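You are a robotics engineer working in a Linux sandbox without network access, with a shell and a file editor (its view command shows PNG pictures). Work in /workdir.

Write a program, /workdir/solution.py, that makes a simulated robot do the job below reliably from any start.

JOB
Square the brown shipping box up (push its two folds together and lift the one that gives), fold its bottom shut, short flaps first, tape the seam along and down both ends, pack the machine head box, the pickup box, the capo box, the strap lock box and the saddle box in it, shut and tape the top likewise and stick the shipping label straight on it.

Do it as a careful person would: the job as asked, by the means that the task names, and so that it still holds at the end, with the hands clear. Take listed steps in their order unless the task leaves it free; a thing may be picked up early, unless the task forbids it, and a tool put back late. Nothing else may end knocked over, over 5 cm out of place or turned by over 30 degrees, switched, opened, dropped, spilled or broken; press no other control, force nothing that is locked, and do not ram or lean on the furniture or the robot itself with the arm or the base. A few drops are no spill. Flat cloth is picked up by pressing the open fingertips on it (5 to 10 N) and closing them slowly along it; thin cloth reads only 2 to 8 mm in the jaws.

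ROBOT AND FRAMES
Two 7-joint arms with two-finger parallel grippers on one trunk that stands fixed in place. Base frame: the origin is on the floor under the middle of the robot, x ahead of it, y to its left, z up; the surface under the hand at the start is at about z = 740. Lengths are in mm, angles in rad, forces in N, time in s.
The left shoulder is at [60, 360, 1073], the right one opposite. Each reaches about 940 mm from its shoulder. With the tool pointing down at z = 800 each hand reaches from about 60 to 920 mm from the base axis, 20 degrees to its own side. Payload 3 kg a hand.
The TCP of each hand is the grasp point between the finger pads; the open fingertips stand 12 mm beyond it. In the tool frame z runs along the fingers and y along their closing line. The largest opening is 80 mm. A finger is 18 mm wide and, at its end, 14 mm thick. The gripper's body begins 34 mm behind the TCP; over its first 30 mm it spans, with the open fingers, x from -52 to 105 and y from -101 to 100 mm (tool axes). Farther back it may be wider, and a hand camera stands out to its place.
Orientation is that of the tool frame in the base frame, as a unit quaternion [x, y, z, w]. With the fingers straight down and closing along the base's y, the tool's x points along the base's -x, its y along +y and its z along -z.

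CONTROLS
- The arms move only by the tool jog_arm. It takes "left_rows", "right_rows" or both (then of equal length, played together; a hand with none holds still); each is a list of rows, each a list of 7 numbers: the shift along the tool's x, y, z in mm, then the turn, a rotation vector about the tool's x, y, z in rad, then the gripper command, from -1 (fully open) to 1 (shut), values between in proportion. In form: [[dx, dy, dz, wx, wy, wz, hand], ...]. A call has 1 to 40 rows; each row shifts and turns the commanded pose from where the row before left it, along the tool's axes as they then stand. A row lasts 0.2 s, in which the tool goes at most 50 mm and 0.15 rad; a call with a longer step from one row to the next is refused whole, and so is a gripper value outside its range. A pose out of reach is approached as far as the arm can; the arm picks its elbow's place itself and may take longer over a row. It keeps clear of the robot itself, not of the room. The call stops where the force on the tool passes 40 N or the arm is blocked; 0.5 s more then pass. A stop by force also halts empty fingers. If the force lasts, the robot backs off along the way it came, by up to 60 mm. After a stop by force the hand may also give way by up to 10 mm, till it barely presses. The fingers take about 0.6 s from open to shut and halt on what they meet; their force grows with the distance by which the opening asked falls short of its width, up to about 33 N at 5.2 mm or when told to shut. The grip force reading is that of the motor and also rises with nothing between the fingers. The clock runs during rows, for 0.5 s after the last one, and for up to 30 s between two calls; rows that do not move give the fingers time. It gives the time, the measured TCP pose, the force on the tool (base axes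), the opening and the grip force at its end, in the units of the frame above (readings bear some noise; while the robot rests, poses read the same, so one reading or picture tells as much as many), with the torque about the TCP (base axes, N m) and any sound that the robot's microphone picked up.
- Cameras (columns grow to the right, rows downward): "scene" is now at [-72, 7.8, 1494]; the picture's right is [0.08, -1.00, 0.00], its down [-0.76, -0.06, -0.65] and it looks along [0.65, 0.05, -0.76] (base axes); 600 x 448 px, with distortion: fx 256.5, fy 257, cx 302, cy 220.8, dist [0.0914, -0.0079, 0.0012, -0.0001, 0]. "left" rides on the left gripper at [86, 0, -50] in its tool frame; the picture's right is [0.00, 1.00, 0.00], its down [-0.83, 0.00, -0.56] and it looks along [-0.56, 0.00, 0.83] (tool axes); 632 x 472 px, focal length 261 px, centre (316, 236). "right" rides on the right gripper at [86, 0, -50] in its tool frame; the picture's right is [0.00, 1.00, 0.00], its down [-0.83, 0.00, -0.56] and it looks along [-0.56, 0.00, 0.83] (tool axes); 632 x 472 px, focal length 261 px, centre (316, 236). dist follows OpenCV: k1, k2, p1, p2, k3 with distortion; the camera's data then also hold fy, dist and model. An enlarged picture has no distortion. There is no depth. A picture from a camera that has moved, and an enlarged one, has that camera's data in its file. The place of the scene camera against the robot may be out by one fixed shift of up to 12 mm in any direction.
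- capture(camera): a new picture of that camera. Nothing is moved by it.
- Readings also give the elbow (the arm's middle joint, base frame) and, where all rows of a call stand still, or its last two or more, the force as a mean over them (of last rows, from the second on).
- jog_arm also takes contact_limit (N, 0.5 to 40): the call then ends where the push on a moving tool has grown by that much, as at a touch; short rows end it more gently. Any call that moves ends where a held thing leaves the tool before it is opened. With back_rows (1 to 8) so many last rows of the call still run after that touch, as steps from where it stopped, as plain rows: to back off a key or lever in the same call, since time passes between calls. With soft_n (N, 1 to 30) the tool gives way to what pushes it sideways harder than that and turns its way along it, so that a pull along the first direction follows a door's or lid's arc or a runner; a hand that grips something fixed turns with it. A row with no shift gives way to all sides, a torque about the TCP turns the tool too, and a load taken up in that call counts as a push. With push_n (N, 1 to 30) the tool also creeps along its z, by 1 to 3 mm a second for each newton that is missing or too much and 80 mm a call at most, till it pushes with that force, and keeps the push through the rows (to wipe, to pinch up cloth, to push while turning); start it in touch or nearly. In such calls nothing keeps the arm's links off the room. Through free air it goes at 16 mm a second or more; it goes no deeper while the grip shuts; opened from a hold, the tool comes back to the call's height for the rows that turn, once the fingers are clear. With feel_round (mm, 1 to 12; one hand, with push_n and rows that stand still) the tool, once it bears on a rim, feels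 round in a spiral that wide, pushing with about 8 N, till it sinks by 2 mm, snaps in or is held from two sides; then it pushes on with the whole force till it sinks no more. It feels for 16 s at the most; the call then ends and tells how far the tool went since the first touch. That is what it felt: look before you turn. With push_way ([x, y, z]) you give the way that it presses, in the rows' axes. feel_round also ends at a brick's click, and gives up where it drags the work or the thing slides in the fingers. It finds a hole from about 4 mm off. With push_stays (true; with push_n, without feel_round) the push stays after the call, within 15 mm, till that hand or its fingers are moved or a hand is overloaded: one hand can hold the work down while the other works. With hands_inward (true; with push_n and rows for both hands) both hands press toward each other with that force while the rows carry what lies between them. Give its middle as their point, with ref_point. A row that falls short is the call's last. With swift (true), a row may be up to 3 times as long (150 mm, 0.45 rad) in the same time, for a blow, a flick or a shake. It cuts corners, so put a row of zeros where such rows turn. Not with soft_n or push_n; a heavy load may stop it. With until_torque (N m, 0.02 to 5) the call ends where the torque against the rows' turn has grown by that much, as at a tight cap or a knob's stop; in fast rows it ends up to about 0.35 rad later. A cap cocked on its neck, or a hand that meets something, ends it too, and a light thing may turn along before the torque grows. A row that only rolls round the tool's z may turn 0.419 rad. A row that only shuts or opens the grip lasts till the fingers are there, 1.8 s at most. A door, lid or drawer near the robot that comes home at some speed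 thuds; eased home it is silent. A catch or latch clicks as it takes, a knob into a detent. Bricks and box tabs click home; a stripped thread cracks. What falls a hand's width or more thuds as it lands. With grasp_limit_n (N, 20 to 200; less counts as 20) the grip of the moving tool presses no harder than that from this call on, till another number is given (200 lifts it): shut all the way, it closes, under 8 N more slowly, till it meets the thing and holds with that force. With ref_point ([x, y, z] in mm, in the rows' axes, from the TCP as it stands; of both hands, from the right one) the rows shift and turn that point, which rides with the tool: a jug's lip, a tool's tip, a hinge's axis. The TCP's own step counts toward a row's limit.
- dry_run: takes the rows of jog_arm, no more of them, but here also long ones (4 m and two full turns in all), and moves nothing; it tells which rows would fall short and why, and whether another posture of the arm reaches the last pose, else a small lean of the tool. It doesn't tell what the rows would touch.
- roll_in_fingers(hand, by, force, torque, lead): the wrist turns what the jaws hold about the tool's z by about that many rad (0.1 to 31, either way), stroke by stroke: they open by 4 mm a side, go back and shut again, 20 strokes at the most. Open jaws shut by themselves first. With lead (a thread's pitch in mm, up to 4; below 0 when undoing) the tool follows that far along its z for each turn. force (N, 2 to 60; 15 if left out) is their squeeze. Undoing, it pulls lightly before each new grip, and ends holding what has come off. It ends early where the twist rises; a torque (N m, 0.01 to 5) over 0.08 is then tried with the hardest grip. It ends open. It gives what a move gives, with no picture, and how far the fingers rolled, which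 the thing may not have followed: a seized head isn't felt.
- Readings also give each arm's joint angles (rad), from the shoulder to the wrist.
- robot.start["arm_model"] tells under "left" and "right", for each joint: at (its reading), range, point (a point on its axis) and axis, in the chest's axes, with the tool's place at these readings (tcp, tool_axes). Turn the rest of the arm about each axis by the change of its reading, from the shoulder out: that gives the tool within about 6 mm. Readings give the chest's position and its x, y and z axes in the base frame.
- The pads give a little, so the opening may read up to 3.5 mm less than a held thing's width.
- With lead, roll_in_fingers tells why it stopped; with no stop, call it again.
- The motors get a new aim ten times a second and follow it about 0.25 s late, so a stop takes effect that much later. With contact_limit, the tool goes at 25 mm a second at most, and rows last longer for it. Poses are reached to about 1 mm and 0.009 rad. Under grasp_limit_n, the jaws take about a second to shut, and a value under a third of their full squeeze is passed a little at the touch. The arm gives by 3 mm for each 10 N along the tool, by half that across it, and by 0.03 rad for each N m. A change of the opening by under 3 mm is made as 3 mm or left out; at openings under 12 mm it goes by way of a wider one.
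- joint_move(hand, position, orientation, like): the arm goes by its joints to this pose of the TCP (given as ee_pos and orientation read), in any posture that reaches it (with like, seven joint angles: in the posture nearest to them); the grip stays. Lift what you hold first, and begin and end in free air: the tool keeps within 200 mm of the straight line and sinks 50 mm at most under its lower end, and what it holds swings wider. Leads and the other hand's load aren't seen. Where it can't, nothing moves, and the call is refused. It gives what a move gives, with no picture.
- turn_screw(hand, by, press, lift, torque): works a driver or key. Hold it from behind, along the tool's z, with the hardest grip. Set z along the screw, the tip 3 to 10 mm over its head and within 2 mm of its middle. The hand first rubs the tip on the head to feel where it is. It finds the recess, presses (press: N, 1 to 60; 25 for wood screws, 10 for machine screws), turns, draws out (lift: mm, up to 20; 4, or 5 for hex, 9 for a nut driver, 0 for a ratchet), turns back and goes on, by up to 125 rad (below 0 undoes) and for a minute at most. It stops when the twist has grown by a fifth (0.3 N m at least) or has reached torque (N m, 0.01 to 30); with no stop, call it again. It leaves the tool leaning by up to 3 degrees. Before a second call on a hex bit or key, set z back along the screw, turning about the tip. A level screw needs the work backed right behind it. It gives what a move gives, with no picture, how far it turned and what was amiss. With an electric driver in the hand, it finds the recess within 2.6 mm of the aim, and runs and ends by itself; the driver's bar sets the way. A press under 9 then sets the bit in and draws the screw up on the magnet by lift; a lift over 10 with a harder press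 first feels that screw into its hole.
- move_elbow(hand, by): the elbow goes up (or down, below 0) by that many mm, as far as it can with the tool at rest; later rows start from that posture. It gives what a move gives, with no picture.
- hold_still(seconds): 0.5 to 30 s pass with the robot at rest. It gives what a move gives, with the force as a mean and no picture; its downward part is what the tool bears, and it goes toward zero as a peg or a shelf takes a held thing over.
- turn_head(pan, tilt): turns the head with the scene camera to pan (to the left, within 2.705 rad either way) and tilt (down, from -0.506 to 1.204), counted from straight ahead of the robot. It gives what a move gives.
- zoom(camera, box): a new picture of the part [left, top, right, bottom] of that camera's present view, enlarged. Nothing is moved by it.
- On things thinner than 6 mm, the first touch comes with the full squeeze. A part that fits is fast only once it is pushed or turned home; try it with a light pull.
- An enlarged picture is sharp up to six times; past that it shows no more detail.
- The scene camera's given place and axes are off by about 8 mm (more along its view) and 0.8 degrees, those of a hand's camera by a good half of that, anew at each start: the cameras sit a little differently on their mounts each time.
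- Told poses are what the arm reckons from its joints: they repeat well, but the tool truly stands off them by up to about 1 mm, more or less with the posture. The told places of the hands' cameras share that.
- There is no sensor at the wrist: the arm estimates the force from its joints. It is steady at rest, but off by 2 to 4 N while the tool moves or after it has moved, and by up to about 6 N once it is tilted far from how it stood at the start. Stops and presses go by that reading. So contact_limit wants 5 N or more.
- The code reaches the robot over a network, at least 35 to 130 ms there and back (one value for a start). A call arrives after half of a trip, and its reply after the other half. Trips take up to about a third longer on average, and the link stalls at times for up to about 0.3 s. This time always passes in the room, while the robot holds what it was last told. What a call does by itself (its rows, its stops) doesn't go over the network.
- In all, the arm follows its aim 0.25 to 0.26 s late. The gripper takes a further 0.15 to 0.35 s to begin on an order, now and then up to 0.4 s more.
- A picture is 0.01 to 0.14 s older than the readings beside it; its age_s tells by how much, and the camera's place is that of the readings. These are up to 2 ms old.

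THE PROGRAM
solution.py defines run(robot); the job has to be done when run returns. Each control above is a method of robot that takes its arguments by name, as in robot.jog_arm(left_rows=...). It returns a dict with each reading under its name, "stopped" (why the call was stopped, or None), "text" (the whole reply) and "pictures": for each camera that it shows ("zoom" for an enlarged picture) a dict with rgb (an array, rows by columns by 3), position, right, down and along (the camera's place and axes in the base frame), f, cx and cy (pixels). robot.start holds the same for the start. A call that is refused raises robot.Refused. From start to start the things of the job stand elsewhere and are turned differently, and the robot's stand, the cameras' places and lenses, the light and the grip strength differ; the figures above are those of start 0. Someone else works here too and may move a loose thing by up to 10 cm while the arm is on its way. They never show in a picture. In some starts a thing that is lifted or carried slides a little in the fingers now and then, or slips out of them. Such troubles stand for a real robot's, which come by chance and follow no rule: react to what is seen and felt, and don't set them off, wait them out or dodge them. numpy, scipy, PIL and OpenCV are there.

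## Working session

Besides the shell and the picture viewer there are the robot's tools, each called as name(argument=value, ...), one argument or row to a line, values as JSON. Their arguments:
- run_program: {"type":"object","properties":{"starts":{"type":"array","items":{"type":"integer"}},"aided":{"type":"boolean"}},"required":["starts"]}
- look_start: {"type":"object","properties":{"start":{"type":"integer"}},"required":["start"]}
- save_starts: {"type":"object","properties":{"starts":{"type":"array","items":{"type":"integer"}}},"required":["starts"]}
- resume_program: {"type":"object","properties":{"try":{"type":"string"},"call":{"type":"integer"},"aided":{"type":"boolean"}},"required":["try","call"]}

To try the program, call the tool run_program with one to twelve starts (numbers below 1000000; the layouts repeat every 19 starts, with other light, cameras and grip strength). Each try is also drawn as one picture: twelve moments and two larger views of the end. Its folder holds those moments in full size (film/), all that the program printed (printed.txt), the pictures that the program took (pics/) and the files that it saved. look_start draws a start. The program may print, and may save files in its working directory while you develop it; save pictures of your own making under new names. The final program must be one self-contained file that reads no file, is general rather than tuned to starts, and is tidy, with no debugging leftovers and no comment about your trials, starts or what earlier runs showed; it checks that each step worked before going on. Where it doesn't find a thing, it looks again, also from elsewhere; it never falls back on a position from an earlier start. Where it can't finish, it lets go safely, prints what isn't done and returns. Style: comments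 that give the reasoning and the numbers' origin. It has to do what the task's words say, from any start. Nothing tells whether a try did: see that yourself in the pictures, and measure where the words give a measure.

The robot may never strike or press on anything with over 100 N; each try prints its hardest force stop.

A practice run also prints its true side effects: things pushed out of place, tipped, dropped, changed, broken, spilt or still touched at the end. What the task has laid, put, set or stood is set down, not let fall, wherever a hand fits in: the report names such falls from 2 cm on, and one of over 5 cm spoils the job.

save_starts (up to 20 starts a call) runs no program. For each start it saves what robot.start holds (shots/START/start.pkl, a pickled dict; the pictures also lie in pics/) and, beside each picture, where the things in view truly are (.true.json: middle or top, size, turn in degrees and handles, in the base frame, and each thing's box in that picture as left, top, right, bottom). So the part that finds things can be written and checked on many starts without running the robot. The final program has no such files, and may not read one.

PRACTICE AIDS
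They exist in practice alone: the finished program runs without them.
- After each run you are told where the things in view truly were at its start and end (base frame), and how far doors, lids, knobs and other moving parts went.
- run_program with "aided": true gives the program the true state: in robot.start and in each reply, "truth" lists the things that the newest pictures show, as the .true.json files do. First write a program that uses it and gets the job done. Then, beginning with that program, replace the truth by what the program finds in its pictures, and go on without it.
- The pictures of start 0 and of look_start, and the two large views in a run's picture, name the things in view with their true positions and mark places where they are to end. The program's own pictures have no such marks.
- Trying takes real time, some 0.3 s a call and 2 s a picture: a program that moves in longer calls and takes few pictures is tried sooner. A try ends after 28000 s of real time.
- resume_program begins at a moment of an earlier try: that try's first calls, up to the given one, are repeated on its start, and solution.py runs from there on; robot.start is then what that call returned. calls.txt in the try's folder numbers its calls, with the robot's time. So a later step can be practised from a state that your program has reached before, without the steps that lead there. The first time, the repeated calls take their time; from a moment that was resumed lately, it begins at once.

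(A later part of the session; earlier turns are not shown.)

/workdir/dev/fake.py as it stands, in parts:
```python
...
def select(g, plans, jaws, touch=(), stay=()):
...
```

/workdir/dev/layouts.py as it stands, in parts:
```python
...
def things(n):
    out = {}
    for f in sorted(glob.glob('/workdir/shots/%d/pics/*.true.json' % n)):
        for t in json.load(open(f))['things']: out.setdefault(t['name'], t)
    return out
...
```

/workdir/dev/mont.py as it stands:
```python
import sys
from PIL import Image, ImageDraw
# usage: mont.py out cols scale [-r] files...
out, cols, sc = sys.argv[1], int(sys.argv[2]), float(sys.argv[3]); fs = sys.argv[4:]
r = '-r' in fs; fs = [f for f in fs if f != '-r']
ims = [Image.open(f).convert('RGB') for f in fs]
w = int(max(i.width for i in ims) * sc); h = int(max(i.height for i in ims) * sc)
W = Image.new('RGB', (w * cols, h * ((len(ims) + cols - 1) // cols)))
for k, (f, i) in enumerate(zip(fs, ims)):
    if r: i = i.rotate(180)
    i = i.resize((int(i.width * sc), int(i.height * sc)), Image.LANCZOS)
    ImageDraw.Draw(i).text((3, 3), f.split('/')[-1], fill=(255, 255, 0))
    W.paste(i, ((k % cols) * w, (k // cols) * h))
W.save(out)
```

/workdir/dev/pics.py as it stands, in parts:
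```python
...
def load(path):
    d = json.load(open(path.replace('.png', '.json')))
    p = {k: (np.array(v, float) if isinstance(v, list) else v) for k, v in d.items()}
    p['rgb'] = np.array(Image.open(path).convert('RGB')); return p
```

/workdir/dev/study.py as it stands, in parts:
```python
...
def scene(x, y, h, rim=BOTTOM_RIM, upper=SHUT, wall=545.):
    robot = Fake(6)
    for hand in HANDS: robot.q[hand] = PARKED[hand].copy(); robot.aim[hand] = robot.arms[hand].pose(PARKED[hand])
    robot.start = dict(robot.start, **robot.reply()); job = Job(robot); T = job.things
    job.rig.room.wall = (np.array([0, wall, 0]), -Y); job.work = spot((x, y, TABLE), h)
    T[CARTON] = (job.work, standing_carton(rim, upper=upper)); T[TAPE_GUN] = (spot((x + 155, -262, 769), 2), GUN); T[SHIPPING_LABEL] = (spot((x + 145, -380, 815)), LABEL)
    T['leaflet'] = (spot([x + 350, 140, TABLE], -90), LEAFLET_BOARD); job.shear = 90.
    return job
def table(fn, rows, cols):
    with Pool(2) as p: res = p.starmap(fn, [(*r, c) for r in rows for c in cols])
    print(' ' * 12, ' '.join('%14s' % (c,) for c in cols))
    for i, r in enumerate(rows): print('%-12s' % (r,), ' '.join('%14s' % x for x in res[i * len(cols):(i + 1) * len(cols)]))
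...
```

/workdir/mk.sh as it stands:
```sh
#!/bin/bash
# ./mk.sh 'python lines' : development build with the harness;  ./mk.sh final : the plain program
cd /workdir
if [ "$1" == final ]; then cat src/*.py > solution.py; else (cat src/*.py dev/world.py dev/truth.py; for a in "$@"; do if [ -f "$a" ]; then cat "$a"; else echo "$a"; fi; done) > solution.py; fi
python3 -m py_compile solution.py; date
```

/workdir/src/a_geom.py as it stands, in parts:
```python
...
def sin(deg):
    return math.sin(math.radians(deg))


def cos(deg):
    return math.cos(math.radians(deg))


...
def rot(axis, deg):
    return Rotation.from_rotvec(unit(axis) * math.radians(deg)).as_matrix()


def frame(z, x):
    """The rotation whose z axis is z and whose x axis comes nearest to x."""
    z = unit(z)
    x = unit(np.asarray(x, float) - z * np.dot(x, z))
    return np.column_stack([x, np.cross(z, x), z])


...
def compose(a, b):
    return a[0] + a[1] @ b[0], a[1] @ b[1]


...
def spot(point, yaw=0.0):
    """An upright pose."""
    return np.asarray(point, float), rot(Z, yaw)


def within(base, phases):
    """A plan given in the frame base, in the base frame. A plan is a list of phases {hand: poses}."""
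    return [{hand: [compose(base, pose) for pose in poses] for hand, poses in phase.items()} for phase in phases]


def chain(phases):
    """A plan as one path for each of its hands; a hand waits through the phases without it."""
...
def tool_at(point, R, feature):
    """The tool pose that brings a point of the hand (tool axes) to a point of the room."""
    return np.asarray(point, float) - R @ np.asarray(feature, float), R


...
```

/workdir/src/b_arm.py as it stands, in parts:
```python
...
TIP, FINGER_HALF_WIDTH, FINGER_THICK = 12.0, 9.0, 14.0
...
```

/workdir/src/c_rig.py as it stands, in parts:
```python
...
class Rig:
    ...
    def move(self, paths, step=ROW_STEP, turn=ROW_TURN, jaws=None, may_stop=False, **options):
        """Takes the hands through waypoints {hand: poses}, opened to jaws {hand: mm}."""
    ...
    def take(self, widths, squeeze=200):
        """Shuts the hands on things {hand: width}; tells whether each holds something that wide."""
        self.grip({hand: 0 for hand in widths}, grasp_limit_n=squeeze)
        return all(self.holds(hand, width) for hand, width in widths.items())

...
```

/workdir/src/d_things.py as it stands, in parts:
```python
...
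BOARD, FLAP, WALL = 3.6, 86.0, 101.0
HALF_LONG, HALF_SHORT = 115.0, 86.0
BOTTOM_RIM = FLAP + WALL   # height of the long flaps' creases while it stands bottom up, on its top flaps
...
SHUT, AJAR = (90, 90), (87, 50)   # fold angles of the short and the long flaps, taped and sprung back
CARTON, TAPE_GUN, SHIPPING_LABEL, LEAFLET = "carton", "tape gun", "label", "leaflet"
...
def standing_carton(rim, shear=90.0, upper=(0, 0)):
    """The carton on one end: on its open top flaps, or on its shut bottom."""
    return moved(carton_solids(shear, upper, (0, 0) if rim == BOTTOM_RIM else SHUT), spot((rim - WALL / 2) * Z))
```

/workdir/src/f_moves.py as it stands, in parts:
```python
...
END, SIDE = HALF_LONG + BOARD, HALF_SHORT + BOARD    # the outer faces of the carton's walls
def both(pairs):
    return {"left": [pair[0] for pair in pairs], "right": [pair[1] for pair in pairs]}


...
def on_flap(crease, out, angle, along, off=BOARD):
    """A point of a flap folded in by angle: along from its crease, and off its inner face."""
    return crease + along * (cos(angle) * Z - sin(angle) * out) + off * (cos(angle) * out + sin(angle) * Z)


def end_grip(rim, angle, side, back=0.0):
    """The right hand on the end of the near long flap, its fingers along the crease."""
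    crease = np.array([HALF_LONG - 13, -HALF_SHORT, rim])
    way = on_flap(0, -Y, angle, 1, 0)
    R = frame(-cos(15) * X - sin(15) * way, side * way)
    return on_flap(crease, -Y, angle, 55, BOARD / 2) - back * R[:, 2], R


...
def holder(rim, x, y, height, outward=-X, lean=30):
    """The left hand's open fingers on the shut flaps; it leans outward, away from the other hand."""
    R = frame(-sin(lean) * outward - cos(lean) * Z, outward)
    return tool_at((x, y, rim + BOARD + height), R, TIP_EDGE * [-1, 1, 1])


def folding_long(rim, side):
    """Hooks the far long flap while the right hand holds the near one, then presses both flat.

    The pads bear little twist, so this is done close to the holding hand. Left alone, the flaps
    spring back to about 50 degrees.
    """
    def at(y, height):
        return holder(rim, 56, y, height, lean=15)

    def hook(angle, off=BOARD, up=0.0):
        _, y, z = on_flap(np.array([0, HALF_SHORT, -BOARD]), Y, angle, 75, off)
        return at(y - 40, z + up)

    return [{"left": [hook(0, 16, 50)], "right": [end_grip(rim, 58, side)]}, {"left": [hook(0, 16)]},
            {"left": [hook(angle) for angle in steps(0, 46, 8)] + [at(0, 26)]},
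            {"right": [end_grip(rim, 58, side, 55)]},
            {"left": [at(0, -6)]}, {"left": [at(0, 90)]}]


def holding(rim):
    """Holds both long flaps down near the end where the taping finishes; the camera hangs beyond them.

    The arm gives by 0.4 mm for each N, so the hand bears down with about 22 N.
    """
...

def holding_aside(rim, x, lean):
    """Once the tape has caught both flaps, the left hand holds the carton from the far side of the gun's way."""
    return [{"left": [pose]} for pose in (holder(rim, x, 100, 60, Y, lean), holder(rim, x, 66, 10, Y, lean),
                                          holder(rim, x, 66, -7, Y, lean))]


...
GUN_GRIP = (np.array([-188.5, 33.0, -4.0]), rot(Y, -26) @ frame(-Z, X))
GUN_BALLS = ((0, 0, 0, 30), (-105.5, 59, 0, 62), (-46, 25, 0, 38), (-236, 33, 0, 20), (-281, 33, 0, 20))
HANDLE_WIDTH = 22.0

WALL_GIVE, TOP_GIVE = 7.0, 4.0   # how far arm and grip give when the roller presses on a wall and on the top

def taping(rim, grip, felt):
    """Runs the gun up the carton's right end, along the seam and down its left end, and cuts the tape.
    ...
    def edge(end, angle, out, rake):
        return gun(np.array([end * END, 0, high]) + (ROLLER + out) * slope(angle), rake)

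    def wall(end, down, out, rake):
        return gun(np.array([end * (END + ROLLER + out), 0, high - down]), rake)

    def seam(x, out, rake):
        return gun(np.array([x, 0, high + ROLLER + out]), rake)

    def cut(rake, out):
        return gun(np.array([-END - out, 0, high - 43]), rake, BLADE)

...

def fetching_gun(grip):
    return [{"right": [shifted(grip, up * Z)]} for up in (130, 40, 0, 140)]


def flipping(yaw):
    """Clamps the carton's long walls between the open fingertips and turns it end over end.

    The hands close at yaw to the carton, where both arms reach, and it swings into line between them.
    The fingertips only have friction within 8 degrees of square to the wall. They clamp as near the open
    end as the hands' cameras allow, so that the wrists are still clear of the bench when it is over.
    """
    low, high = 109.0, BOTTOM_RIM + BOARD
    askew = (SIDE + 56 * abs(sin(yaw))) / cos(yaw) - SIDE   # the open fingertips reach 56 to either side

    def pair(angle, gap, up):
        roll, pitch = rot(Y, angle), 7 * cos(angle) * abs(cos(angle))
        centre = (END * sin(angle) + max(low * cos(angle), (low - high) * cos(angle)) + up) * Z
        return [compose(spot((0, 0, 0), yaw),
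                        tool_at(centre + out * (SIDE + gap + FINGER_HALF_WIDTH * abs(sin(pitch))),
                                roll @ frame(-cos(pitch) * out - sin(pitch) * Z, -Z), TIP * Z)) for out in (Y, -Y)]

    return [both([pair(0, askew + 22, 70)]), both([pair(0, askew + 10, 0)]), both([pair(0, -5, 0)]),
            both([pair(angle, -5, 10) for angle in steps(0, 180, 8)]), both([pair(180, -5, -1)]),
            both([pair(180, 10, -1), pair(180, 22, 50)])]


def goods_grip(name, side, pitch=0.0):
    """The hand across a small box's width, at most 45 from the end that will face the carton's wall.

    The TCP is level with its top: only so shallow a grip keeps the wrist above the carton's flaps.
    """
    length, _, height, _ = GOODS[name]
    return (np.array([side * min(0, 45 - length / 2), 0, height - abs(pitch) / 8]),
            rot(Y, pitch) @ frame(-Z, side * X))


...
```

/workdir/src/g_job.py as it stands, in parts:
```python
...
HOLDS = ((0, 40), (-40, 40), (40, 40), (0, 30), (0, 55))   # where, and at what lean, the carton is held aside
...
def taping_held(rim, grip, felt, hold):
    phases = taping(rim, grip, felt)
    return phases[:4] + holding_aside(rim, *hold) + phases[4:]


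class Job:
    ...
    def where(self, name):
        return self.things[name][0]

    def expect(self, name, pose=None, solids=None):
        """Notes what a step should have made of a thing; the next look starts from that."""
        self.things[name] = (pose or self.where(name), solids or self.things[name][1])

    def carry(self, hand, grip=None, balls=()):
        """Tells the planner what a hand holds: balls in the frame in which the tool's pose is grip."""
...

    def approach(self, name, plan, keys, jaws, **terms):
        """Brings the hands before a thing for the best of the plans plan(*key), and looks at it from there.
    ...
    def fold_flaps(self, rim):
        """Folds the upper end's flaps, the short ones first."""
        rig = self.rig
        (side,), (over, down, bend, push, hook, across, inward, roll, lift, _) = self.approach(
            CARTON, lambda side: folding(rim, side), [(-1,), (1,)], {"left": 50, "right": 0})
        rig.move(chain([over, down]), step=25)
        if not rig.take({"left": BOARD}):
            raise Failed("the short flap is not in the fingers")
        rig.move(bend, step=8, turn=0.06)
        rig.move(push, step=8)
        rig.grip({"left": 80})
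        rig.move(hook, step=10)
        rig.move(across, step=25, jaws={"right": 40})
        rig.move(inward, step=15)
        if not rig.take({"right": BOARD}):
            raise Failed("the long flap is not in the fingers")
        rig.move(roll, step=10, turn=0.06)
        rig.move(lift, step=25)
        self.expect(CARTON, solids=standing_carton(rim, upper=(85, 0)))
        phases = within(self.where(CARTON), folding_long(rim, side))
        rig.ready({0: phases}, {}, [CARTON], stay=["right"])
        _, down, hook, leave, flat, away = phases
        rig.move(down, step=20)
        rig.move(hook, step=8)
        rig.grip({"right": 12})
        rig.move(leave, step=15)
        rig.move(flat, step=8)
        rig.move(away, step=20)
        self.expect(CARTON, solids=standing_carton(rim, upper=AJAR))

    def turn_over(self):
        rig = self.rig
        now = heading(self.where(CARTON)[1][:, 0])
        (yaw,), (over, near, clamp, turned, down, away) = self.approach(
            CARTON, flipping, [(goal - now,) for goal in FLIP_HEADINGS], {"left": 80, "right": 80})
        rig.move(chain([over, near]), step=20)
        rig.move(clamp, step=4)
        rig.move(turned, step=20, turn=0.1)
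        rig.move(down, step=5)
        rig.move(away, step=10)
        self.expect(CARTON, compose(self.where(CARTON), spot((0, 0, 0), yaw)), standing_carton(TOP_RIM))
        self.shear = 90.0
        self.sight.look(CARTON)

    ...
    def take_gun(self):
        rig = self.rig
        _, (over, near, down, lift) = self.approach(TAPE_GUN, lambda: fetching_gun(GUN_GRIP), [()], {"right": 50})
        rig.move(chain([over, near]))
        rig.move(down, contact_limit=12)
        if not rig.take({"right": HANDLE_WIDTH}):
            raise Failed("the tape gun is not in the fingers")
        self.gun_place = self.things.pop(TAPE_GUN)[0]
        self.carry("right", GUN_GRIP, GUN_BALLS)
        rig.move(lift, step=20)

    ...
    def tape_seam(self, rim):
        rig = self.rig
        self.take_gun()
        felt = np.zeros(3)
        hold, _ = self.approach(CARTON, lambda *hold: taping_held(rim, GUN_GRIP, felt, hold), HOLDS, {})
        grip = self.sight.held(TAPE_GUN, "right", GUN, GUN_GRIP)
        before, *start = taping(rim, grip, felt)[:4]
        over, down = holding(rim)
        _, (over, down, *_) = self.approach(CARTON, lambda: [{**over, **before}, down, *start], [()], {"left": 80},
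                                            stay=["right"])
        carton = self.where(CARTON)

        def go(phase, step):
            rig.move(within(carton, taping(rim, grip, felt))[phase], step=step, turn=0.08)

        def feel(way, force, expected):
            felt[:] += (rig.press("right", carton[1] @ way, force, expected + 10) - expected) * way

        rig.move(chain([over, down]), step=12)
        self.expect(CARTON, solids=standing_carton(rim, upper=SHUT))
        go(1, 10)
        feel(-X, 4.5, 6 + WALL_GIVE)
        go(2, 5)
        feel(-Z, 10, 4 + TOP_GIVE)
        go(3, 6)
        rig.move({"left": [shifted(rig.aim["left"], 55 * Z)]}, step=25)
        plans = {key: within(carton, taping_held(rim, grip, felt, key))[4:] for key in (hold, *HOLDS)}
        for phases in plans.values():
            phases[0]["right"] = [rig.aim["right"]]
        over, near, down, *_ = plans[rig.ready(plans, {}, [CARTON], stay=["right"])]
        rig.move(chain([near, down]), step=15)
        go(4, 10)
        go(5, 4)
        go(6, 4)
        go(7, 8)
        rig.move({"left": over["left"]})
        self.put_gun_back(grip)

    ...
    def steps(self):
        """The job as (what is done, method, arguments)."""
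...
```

View /tmp/m.png

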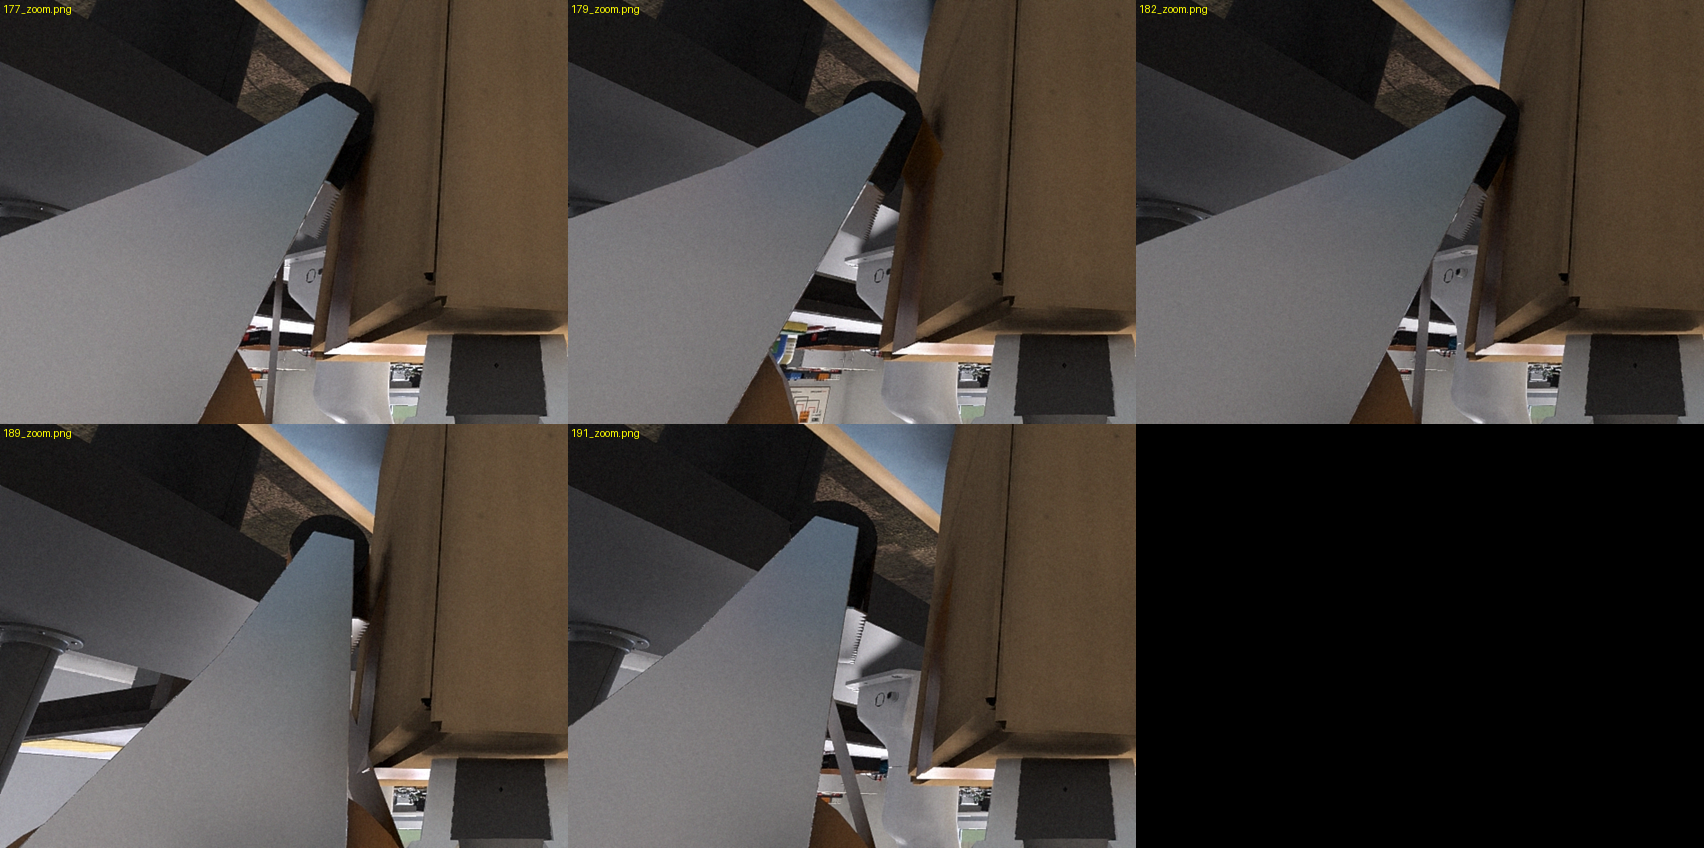

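View /workdir/runs/064_start6/film.png

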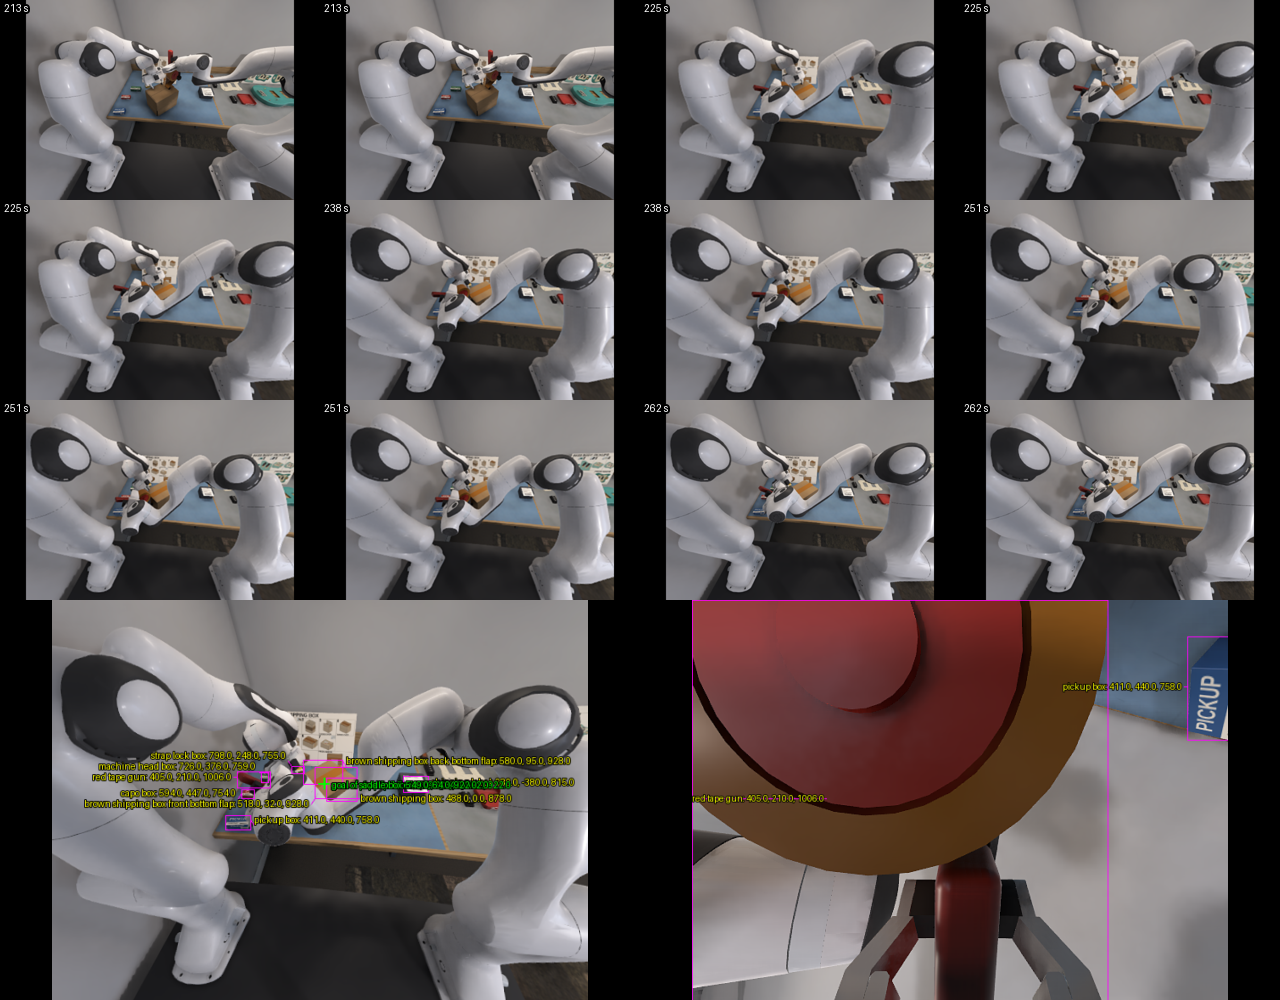

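```bash
cd /workdir; cat dev/study.py; grep -h "finger_force" -r runs/*/calls.txt 2>/dev/null | head -3; python3 - <<'EOF'
import pickle
for n in range(19):
    s = pickle.load(open('/workdir/shots/%d/start.pkl' % n, 'rb'))
    print(n, s['chest position'], s['left_ee_pos'], s['right_ee_pos'], [k for k in s if 'head' in k], s.get('head pan, tilt'))
print(s['text'])
EOF
```

```text
import sys; sys.argv = [sys.argv[0]] + sys.argv[1:]
exec(open('/workdir/dev/fake.py').read().split("if __name__")[0])
from multiprocessing import Pool
def scene(x, y, h, rim=BOTTOM_RIM, upper=SHUT, wall=545.):
    robot = Fake(6)
    for hand in HANDS: robot.q[hand] = PARKED[hand].copy(); robot.aim[hand] = robot.arms[hand].pose(PARKED[hand])
    robot.start = dict(robot.start, **robot.reply()); job = Job(robot); T = job.things
    job.rig.room.wall = (np.array([0, wall, 0]), -Y); job.work = spot((x, y, TABLE), h)
    T[CARTON] = (job.work, standing_carton(rim, upper=upper)); T[TAPE_GUN] = (spot((x + 155, -262, 769), 2), GUN); T[SHIPPING_LABEL] = (spot((x + 145, -380, 815)), LABEL)
    T['leaflet'] = (spot([x + 350, 140, TABLE], -90), LEAFLET_BOARD); job.shear = 90.
    return job
def table(fn, rows, cols):
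    with Pool(2) as p: res = p.starmap(fn, [(*r, c) for r in rows for c in cols])
    print(' ' * 12, ' '.join('%14s' % (c,) for c in cols))
    for i, r in enumerate(rows): print('%-12s' % (r,), ' '.join('%14s' % x for x in res[i * len(cols):(i + 1) * len(cols)]))
def trial(job, *calls):
    out = []
    for method, *a in calls:
        SP.clear()
        try: getattr(job, method)(*a); out.append('%4.1f' % min(SP))
        except Failed as e: out.append(' X%d%s' % (len(SP), str(e)[3])); break
    return ' '.join(out)
SP = []; _sel2 = Rig.select
def sel2(g, *a, **k): r = _sel2(g, *a, **k); SP.append(max(g.planner.spares)); return r
Rig.select = sel2
0 [-0.1, -0.2, 1072.8] [392.9, 355.3, 1061.9] [481.5, -59.7, 1042.0] ['head pan, tilt'] [0.084, 0.86]
1 [-0.2, -0.3, 1073.0] [392.6, 392.5, 1006.4] [649.3, 22.6, 1020.5] ['head pan, tilt'] [0.056, 0.906]
2 [-0.1, -0.0, 1073.1] [332.6, 475.6, 1088.6] [484.6, 17.9, 982.7] ['head pan, tilt'] [0.239, 0.846]
3 [-0.0, -0.0, 1073.0] [452.5, 387.3, 1017.2] [536.1, -38.2, 1026.4] ['head pan, tilt'] [0.03, 0.859]
4 [-0.0, 0.0, 1073.0] [513.9, 444.1, 1016.3] [483.4, -42.8, 1036.6] ['head pan, tilt'] [-0.01, 0.899]
5 [0.2, -0.1, 1073.1] [474.8, 435.6, 1044.5] [568.0, -23.6, 1048.4] ['head pan, tilt'] [0.075, 0.859]
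6 [0.0, -0.1, 1073.1] [396.6, 384.2, 1040.0] [527.7, -87.1, 998.4] ['head pan, tilt'] [0.106, 0.812]
7 [-0.1, 0.1, 1073.0] [399.7, 391.9, 1028.1] [678.7, -19.8, 984.1] ['head pan, tilt'] [0.063, 0.843]
8 [-0.0, -0.1, 1072.9] [350.7, 396.3, 1080.9] [545.2, 20.6, 991.2] ['head pan, tilt'] [0.063, 0.916]
9 [-0.1, 0.1, 1073.1] [386.3, 405.1, 997.7] [532.6, -33.7, 1040.0] ['head pan, tilt'] [0.119, 0.888]
10 [-0.0, -0.0, 1073.0] [488.5, 416.7, 1051.1] [501.7, -107.2, 993.7] ['head pan, tilt'] [0.023, 0.812]
11 [-0.1, -0.1, 1073.0] [383.8, 407.9, 1052.0] [409.3, -33.3, 1084.8] ['head pan, tilt'] [0.019, 0.904]
12 [0.0, -0.0, 1073.0] [405.9, 402.0, 1067.1] [658.9, -0.3, 1060.4] ['head pan, tilt'] [0.089, 0.888]
13 [-0.1, 0.1, 1073.1] [513.5, 380.3, 983.4] [484.6, -14.4, 1030.3] ['head pan, tilt'] [0.035, 0.838]
14 [-0.1, -0.0, 1073.0] [412.6, 360.2, 1001.6] [601.6, -25.2, 1055.6] ['head pan, tilt'] [0.021, 0.846]
15 [0.1, 0.1, 1073.1] [369.4, 419.9, 1005.6] [631.7, 11.6, 1088.2] ['head pan, tilt'] [0.066, 0.862]
16 [0.0, -0.1, 1073.0] [485.0, 440.1, 1039.9] [568.4, 28.9, 1085.8] ['head pan, tilt'] [0.126, 0.77]
17 [-0.1, -0.1, 1073.0] [397.6, 393.5, 1027.5] [483.7, -38.9, 982.7] ['head pan, tilt'] [0.176, 0.71]
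18 [-0.1, -0.1, 1073.0] [428.3, 344.7, 1080.1] [481.6, -60.5, 993.8] ['head pan, tilt'] [0.131, 0.78]
clock: 0.0
left_ee_pos: [428.3, 344.7, 1080.1]
left_orientation: [0.002, 1.0, 0.001, 0.001]
left_contact_force: [0.0, 0.0, 0.0]
left_torque: [0.0, 0.0, 0.0]
left_grip_width: 80.1
left_finger_force: 0.1
left_joint angles: [0.037, -0.569, 0.005, 2.599, 0.002, 1.11, 0.038]
left_elbow: [-39.9, 362.9, 1383.9]
right_ee_pos: [481.6, -60.5, 993.8]
right_orientation: [0.001, 1.0, 0.0, 0.0]
right_contact_force: [0.0, 0.0, 0.0]
right_torque: [0.0, 0.0, 0.0]
right_grip_width: 80.1
right_finger_force: 0.0
right_joint angles: [0.541, 0.005, 0.077, 2.274, -0.002, 0.862, 0.62]
right_elbow: [129.0, -310.9, 1389.1]
chest position: [-0.1, -0.1, 1073.0]
chest axes: [[1.0, -0.0004, 0.0], [0.0004, 1.0, 0.0], [0.0, 0.0, 1.0]]
head pan, tilt: [0.131, 0.78]
```

```bash
cd /workdir; python3 - <<'EOF'
import re
s = open('src/f_moves.py').read()
a = s.index("    def cut(rake, out):"); b = s.index("def fetching_gun")
s = s[:a] + '''    return [{"right": [wall(1, 62, 40, NEAR_RAKE)]},
            {"right": [wall(1, 62, 6, NEAR_RAKE)]},
            {"right": [wall(1, 5, -WALL_GIVE - 4, NEAR_RAKE), edge(1, 20, -3, 17), edge(1, 45, 2, 12), edge(1, 70, 4, 8),
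                       edge(1, 90, 4, 5), seam(END - 14, 4, -4)]},
            {"right": [seam(END - 60, -TOP_GIVE, -4)]},
            {"right": [seam(0, -TOP_GIVE, -20), seam(15 - END, -TOP_GIVE, -35)]},
            {"right": [seam(4 - END, -TOP_GIVE, -40), edge(-1, 110, 0, -44), edge(-1, 135, 2, -50),
                       edge(-1, 160, 2, -55), wall(-1, 5, 0, FAR_RAKE), wall(-1, 11, -6, FAR_RAKE)]},
            {"right": [wall(-1, 64, -13, FAR_RAKE)]},
            {"right": [wall(-1, 64, -7, -50), wall(-1, 64, -4, -41)]},
            {"right": [wall(-1, 64, 50, -41)]}]


''' + s[b:]
s = s.replace("WALL_GIVE, TOP_GIVE = 7.0, 4.0 ", "NEAR_RAKE, FAR_RAKE = 20, -60\nWALL_GIVE, TOP_GIVE = 7.0, 4.0 ")
open('src/f_moves.py', 'w').write(s)
EOF
cat > /tmp/s.py <<'EOF'
exec(open('/workdir/dev/study.py').read())
def f(x, y, h):
    global NEAR_RAKE, FAR_RAKE
    out = []
    for NEAR_RAKE, FAR_RAKE in ((20, -50), (20, -60), (30, -68)):
        job = scene(x, y, h); rig = job.rig; del job.things[TAPE_GUN]; job.carry('right', GUN_GRIP, GUN_BALLS)
        out.append('%4.1f' % rig.select({k: within(job.work, taping_held(BOTTOM_RIM, GUN_GRIP, np.zeros(3), k)) for k in HOLDS[:2]}, {'left': 80, 'right': 22}, [CARTON])[0])
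    return ' '.join(out)
table(f, [(x, y) for x in (480, 520, 560, 600) for y in (-10, 45, 100)], (-38, -46, -54, -62))
EOF
time python3 /tmp/s.py
```

```text
                        -38            -46            -54            -62
(480, -10)    0.5  0.5  0.5  0.5  0.5  0.5  0.5  0.5 -0.0  0.0 -9.0 -9.0
(480, 45)     0.5  0.5 -9.0  0.5  0.5  0.3 -0.2 -9.0 -9.0 -9.0 -9.0 -9.0
(480, 100)    0.5  0.5  0.3 -0.1 -9.0 -9.0 -9.0 -9.0 -9.0 -9.0 -9.0 -9.0
(520, -10)    0.5  0.5  0.3  0.5  0.5  0.4  0.5  0.5  0.1  0.5  0.0 -9.0
(520, 45)     0.4  0.4 -0.0  0.5  0.5  0.3  0.0 -0.3 -9.0 -0.4 -9.0 -9.0
(520, 100)    0.5  0.5 -0.0 -0.2 -0.4 -9.0 -9.0 -9.0 -9.0 -9.0 -9.0 -9.0
(560, -10)    0.5  0.4 -0.1  0.5  0.5 -0.0  0.5  0.5  0.5  0.5  0.5  0.3
(560, 45)     0.4  0.4  0.0  0.5  0.5  0.4  0.5  0.3 -0.4  0.5  0.0 -0.4
(560, 100)    0.5  0.5  0.0  0.4 -0.1 -9.0 -0.3 -9.0 -9.0 -0.4 -9.0 -9.0
(600, -10)    0.5  0.3 -0.4  0.5  0.5 -0.0  0.5  0.5  0.4  0.6  0.6  0.6
(600, 45)     0.5  0.4 -0.4  0.5  0.5  0.2  0.5  0.5  0.5 -0.1 -0.1  0.3
(600, 100)    0.5  0.5 -0.0  0.5  0.5 -0.1  0.5  0.2 -0.3 -9.0 -9.0 -9.0
real	1m10.238s
user	2m8.031s
sys	0m0.400s
```

```bash
cd /workdir; python3 - <<'EOF'
s = open('src/f_moves.py').read()
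s = s.replace("NEAR_RAKE, FAR_RAKE = 20, -60", "NEAR_RAKE, FAR_RAKE = 28, -66")
s = s.replace("edge(1, 20, -3, 17), edge(1, 45, 2, 12), edge(1, 70, 4, 8),", "edge(1, 20, -3, 23), edge(1, 45, 2, 16), edge(1, 70, 4, 10),")
s = s.replace("seam(4 - END, -TOP_GIVE, -40), edge(-1, 110, 0, -44), edge(-1, 135, 2, -50),\n                       edge(-1, 160, 2, -55),", "seam(4 - END, -TOP_GIVE, -40), edge(-1, 110, 0, -45), edge(-1, 135, 2, -52),\n                       edge(-1, 160, 2, -59),")
a = s.index("def folding_long"); b = s.index("def holding_aside")
s = s[:a] + '''def folding_long(rim, side):
    """Hooks the far long flap while the right hand holds the near one, then presses both flat.

    The pads bear little twist, so this is done close to the holding hand. The left hand then lets the
    flaps rise under its fingers, which stay over them, and holds them down near the end where the
    taping finishes. The arm gives by 0.4 mm for each N, so it bears down with about 22 N.
    """
    def at(y, height, x=56):
        return holder(rim, x, y, height, lean=15)

    def hook(angle, off=BOARD, up=0.0):
        _, y, z = on_flap(np.array([0, HALF_SHORT, -BOARD]), Y, angle, 75, off)
        return at(y - 40, z + up)

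    return [{"left": [hook(0, 16, 50)], "right": [end_grip(rim, 58, side)]}, {"left": [hook(0, 16)]},
            {"left": [hook(angle) for angle in steps(0, 46, 8)] + [at(0, 26)]},
            {"right": [end_grip(rim, 58, side, 55)]},
            {"left": [at(0, -6), at(0, 52)]},
            {"left": [at(0, 52, -66), holder(rim, -66, 0, 52)]},
            {"left": [holder(rim, -66, 0, -9)]}]


''' + s[b:]
a = s.index("def flipping"); b = s.index("def goods_grip")
s = s[:a] + '''def flipping(yaw):
    """Clamps the carton's long walls between the open fingertips and turns it end over end.

    The fingertips only have friction within 8 degrees of square to the wall. So they first close pitched,
    at a yaw to the carton at which both arms reach, and it slides into line between them. They then clamp
    as near the open end as the hands' cameras allow, so that the wrists clear the bench when it is over.
    """
    low, high = 109.0, BOTTOM_RIM + BOARD
    askew = (SIDE + 56 * abs(sin(yaw))) / cos(yaw) - SIDE   # the open fingertips reach 56 to either side

    def pair(angle, gap, up, pitch=7):
        roll, pitch = rot(Y, angle), pitch * cos(angle) * abs(cos(angle))
        centre = (END * sin(angle) + max(low * cos(angle), (low - high) * cos(angle)) + up) * Z
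        return [compose(spot((0, 0, 0), yaw),
                        tool_at(centre + out * (SIDE + gap + FINGER_HALF_WIDTH * abs(sin(pitch))),
                                roll @ frame(-cos(pitch) * out - sin(pitch) * Z, -Z), TIP * Z)) for out in (Y, -Y)]

    return [both([pair(0, askew + 22, 70, 25)]), both([pair(0, askew + 10, 20, 25)]),
            both([pair(0, -1.5, 20, 25), pair(0, 5, 20, 25)]), both([pair(0, 5, 0)]), both([pair(0, -5, 0)]),
            both([pair(angle, -5, 14) for angle in steps(0, 180, 8)]), both([pair(180, -5, -1)]),
            both([pair(180, 10, -1), pair(180, 22, 50)])]


''' + s[b:]
open('src/f_moves.py', 'w').write(s)

s = open('src/g_job.py').read()
s = s.replace('''        _, down, hook, leave, flat, away = phases''', '''        _, down, hook, leave, flat, along, hold = phases''')
s = s.replace('''        rig.move(flat, step=8)
        rig.move(away, step=20)
        self.expect(CARTON, solids=standing_carton(rim, upper=AJAR))''', '''        rig.move(flat, step=8)
        rig.move(along, step=20)
        rig.move(hold, step=10)
        self.expect(CARTON, solids=standing_carton(rim, upper=SHUT))''')
s = s.replace('''(yaw,), (over, near, clamp, turned, down, away) = self.approach(''', '''(yaw,), (over, near, align, level, clamp, turned, down, away) = self.approach(''')
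s = s.replace('''        rig.move(clamp, step=4)
''', '''        rig.move(align, step=4)
        rig.move(level, step=10)
        rig.move(clamp, step=4)
''')
s = s.replace('''[()], {"right": 50})
        rig.move(chain([over, near]))
        rig.move(down, contact_limit=12)
        if not rig.take({"right": HANDLE_WIDTH})''', '''[()], {"right": 50},
                                                    stay=["left"])
        rig.move(chain([over, near]))
        rig.move(down, contact_limit=12)
        if not rig.take({"right": HANDLE_WIDTH})''')
a = s.index("        before, *start = taping("); b = s.index("        carton = self.where(CARTON)\n\n        def go")
s = s[:a] + s[b:]
s = s.replace('''        rig.move(chain([over, down]), step=12)
        self.expect(CARTON, solids=standing_carton(rim, upper=SHUT))
        go(1, 10)''', '''        go(1, 10)''')
s = s.replace('''        go(5, 4)
        go(6, 4)
        go(7, 8)''', '''        go(5, 5)
        go(6, 5)
        go(7, 4)
        go(8, 8)''')
open('src/g_job.py', 'w').write(s)
s = open('src/f_moves.py').read()
s = s.replace("holder(rim, x, 66, -7, Y, lean))]", "holder(rim, x, 66, -9, Y, lean))]")
open('src/f_moves.py', 'w').write(s)
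EOF
time python3 dev/fake.py 6 7 -v; ./mk.sh 'aid()' 'FROM=(53,4)' 'UNTIL=8' 'def before(job,i): PEEK[0]=i in (6,8)'
```

```text
L6 [3 W(535,65,-42)n5:0.3] [6 0.3#2] [7 W(535,65,-47)n1:0.4] clock 290 cpu 45
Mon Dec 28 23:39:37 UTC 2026
real	0m45.731s
user	0m45.231s
sys	0m0.236s
```

resume_program(
  try="runs/053_start6",
  call=53,
  aided=true,
)

```text
start 6: the program ran to its end; ended at 149 s after 28 calls; force stops 1, the hardest at 51 N; side effects: post carton back bottom is still touched; post carton front bottom is still touched; picture: runs/065_start6/film.png
truly, at the start (base frame, mm): brown shipping box middle [535.0, 171.0, 742.0], turned -90.0 degrees; machine head box middle [726.0, 376.0, 759.0], turned -90.0 degrees; brown shipping box inside top [490.0, 171.0, 829.0], turned -90.0 degrees; pickup box middle [411.0, 440.0, 758.0], turned -83.0 degrees; capo box middle [594.0, 447.0, 754.0], turned -87.0 degrees; strap lock box middle [798.0, 248.0, 755.0], turned -62.0 degrees; saddle box middle [821.0, 36.0, 752.0], turned -68.0 degrees; shipping label middle [680.0, -380.0, 815.0], turned -90.0 degrees; brown shipping box back wall middle [535.0, -1.0, 752.0], turned to 178.0 degrees (shut 90.0, open 0.0); red tape gun middle [548.0, -216.0, 769.0], turned 2.0 degrees; brown shipping box back bottom flap middle [441.0, -1.0, 752.0], turned to 0.0 degrees (shut 90.0, open 0.0); brown shipping box back top flap middle [629.0, -1.0, 752.0], turned to 0.0 degrees (shut 90.0, open 0.0); brown shipping box left bottom flap middle [445.0, 200.0, 749.0], turned to 0.0 degrees (shut 90.0, open 0.0); brown shipping box front bottom flap middle [441.0, 171.0, 742.0], turned to 0.0 degrees (shut 90.0, open 0.0); brown shipping box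 left wall middle [535.0, 200.0, 749.0], turned to 2.0 degrees (shut 90.0, open 0.0); brown shipping box front top flap middle [629.0, 171.0, 742.0], turned to 0.0 degrees (shut 90.0, open 0.0)
truly, at the end (base frame, mm): brown shipping box middle [396.0, 91.0, 877.0], turned -54.0 degrees; machine head box middle [726.0, 376.0, 759.0], turned -90.0 degrees; brown shipping box inside top [467.0, 143.0, 922.0], turned -54.0 degrees; pickup box middle [411.0, 440.0, 758.0], turned -83.0 degrees; capo box middle [594.0, 447.0, 754.0], turned -87.0 degrees; strap lock box middle [798.0, 248.0, 755.0], turned -62.0 degrees; saddle box middle [821.0, 36.0, 752.0], turned -68.0 degrees; shipping label middle [680.0, -380.0, 815.0], turned -90.0 degrees; brown shipping box right bottom flap middle [510.0, 84.0, 925.0], turned to 88.7 degrees (shut 90.0, open 0.0); brown shipping box back bottom flap middle [506.0, 172.0, 948.0], turned to 63.1 degrees (shut 90.0, open 0.0); brown shipping box front bottom flap middle [430.0, 115.0, 943.0], turned to 70.1 degrees (shut 90.0, open 0.0); brown shipping box right wall middle [536.0, 49.0, 877.0], turned to 90.3 degrees (shut 90.0, open 0.0); brown shipping box left bottom flap middle [424.0, 202.0, 925.0], turned to 88.5 degrees (shut 90.0, open 0.0); brown shipping box back wall middle [538.0, 195.0, 877.0], turned to 89.7 degrees (shut 90.0, open 0.0); brown shipping box left wall middle [398.0, 237.0, 877.0], turned to 90.3 degrees (shut 90.0, open 0.0); brown shipping box right top flap middle [536.0, 49.0, 787.0], turned to 0.7 degrees (shut 90.0, open 0.0)
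truly, parts that move: brown shipping box back wall turns from 90 (shut) to 0 (open) degrees: 178 at the start, 89.7 to 178 on the way, 89.7 at the end; brown shipping box back bottom flap turns from 90 (shut) to 0 (open) degrees: 0 at the start, 0 to 63.4 on the way, 63.1 at the end; brown shipping box back top flap turns from 90 (shut) to 0 (open) degrees: 0 at the start, -0.3 to 1.6 on the way, -0.3 at the end; brown shipping box left bottom flap turns from 90 (shut) to 0 (open) degrees: 0 at the start, -0.1 to 90.2 on the way, 88.5 at the end; brown shipping box front bottom flap turns from 90 (shut) to 0 (open) degrees: 0 at the start, -0.2 to 70.3 on the way, 70.1 at the end; brown shipping box left wall turns from 90 (shut) to 0 (open) degrees: 2 at the start, 2 to 90.3 on the way, 90.3 at the end; brown shipping box front top flap turns from 90 (shut) to 0 (open) degrees: 0 at the start, 0 to 1.1 on the way, 1.1 at the end; brown shipping box right bottom flap turns from 90 (shut) to 0 (open) degrees: 0.3 at the start, 0.3 to 90.2 on the way, 88.7 at the end
 0.3 -0.2 -0. ] w0.0
   look #60 carton moved [0. 0.] 0.0 BOX [469.0, 6.0, 877.0] y-48.0 t90 lw:90.2 rw:90.2
   100 #61 move(chain([over, down]), step=25) l F[-0.7  0.7  0.8] d[ 0.2 -0.  -0. ] w50.5 | r F[ 0.2 -1.4  1.5] d[-0.   0.4 -0.2] w0.0
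   102 #62 if not take({"left": BOARD}):      l F[-0.7  0.7  1.1] d[ 0.1 -0.   0.1] w3.3
   104 #63 move(bend, step=8, turn=0.06)      l F[-0.9  0.3  0.7] d[ 0.4 -0.  -0. ] w3.3
   110 #64 move(push, step=8)                 r F[ 0.4 -1.   9.5] d[-0.2  0.6  2.6] w0.0
   112 #65 grip({"left": 80})                 l F[-0.4  0.4 -0.3] d[-0.2  0.3 -0.1] w79.9 | r F[ 0.3 -1.1  8.7] d[-0.3  0.7  2.2] w0.0
   116 #66 move(hook, step=10)                l F[-2.   2.6  5.7] d[ 0.8 -0.6  2.1] w79.9
   119 #67 move(across, step=25, jaws={"right l F[-1.5  3.3  5.4] d[ 1.  -0.8  2. ] w79.9 | r F[ 1.  -0.6  1.8] d[-0.6  0.1 -0.1] w39.9
   120 #68 move(inward, step=15)              l F[-0.6  1.6  4.7] d[ 1.  -0.8  2. ] w79.9 | r F[ 0.  -0.7  2.2] d[-0.5 -0.6 -0.3] w39.9
   122 #69 if not take({"right": BOARD}):     r F[ 0.8 -0.1  2.6] d[-0.1 -0.3 -0.1] w3.3
   127 #70 move(roll, step=10, turn=0.06)     r F[-1.2 -1.8  2.7] d[-0.8 -0.9 -0.1] w3.3
   129 #71 move(lift, step=25)                l F[-0.9  1.4 -0.2] d[ 0.3 -0.1  0.7] w79.9 | r F[-1.5  0.   5.1] d[-0.8 -0.5 -0.1] w3.3
   plan 0 1.1
   134 #74 move(down, step=20)                l F[ 0.6 -0.2  1.4] d[ 0.1 -0.4  0.1] w79.9
   138 #75 move(hook, step=8)                 l F[0.7 0.  7.7] d[ 0.3 -0.7  4.4] w79.9
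   140 #76 grip({"right": 12})                l F[ 0.9 -0.1  7.6] d[ 0.2 -0.9  4.4] w79.9 | r F[ 0.7 -0.6  1.8] d[-0.7 -0.5 -0.3] w12.5
   141 #77 move(leave, step=15)               l F[0.1 0.6 8.4] d[ 0.1 -1.   4.4] w79.9 | r F[ 0.1 -0.3  1.2] d[-0.4  0.2 -0.5] w12.5
   144 #78 move(flat, step=8)                 l F[-0.2  0.4  0.4] d[-0.2 -0.6  0.4] w79.9
   146 #79 move(along, step=20)               l F[0.3 0.1 0.8] d[ 0.  -0.4  0.7] w79.9
   NOTE #80 jog_arm ['stopped in row 7 (left hand): the force on the tool passed its limit at 51 N (the readings are from after the stop); the commanded pose is now the measured one']
   148 #80 move(hold, step=10)                l F[ 2.4 -1.8  5.5] d[0. 0. 0.] w79.9
FAILED stopped in row 7 (left hand): the force on the tool passed its limit at 51 N (the readings are from after the stop); the commanded pose is now the measured one
      peek #81 end BOX [397.0, 91.0, 877.0] y-54.0 t90 bbf:63.2 fbf:70.2 lbf:88.5 lw:90.3 rbf:88.7 rw:90.3
```

```bash
cd /workdir; ls runs/065_start6/film runs/065_start6/pics | tail -30; python3 dev/mont.py /tmp/m.png 2 1.4 runs/065_start6/film/09* runs/065_start6/film/11* $(ls runs/065_start6/pics/*.png | tail -2)
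```

```text
runs/065_start6/film:
00_89s.png
01_95s.png
02_102s.png
03_102s.png
04_109s.png
05_116s.png
06_127s.png
07_134s.png
08_144s.png
09_144s.png
10_149s.png
11_149s.png

runs/065_start6/pics:
068_zoom.json
068_zoom.png
074_zoom.json
074_zoom.png
075_zoom.json
075_zoom.png
076_zoom.json
076_zoom.png
103_scene.json
103_scene.png
```

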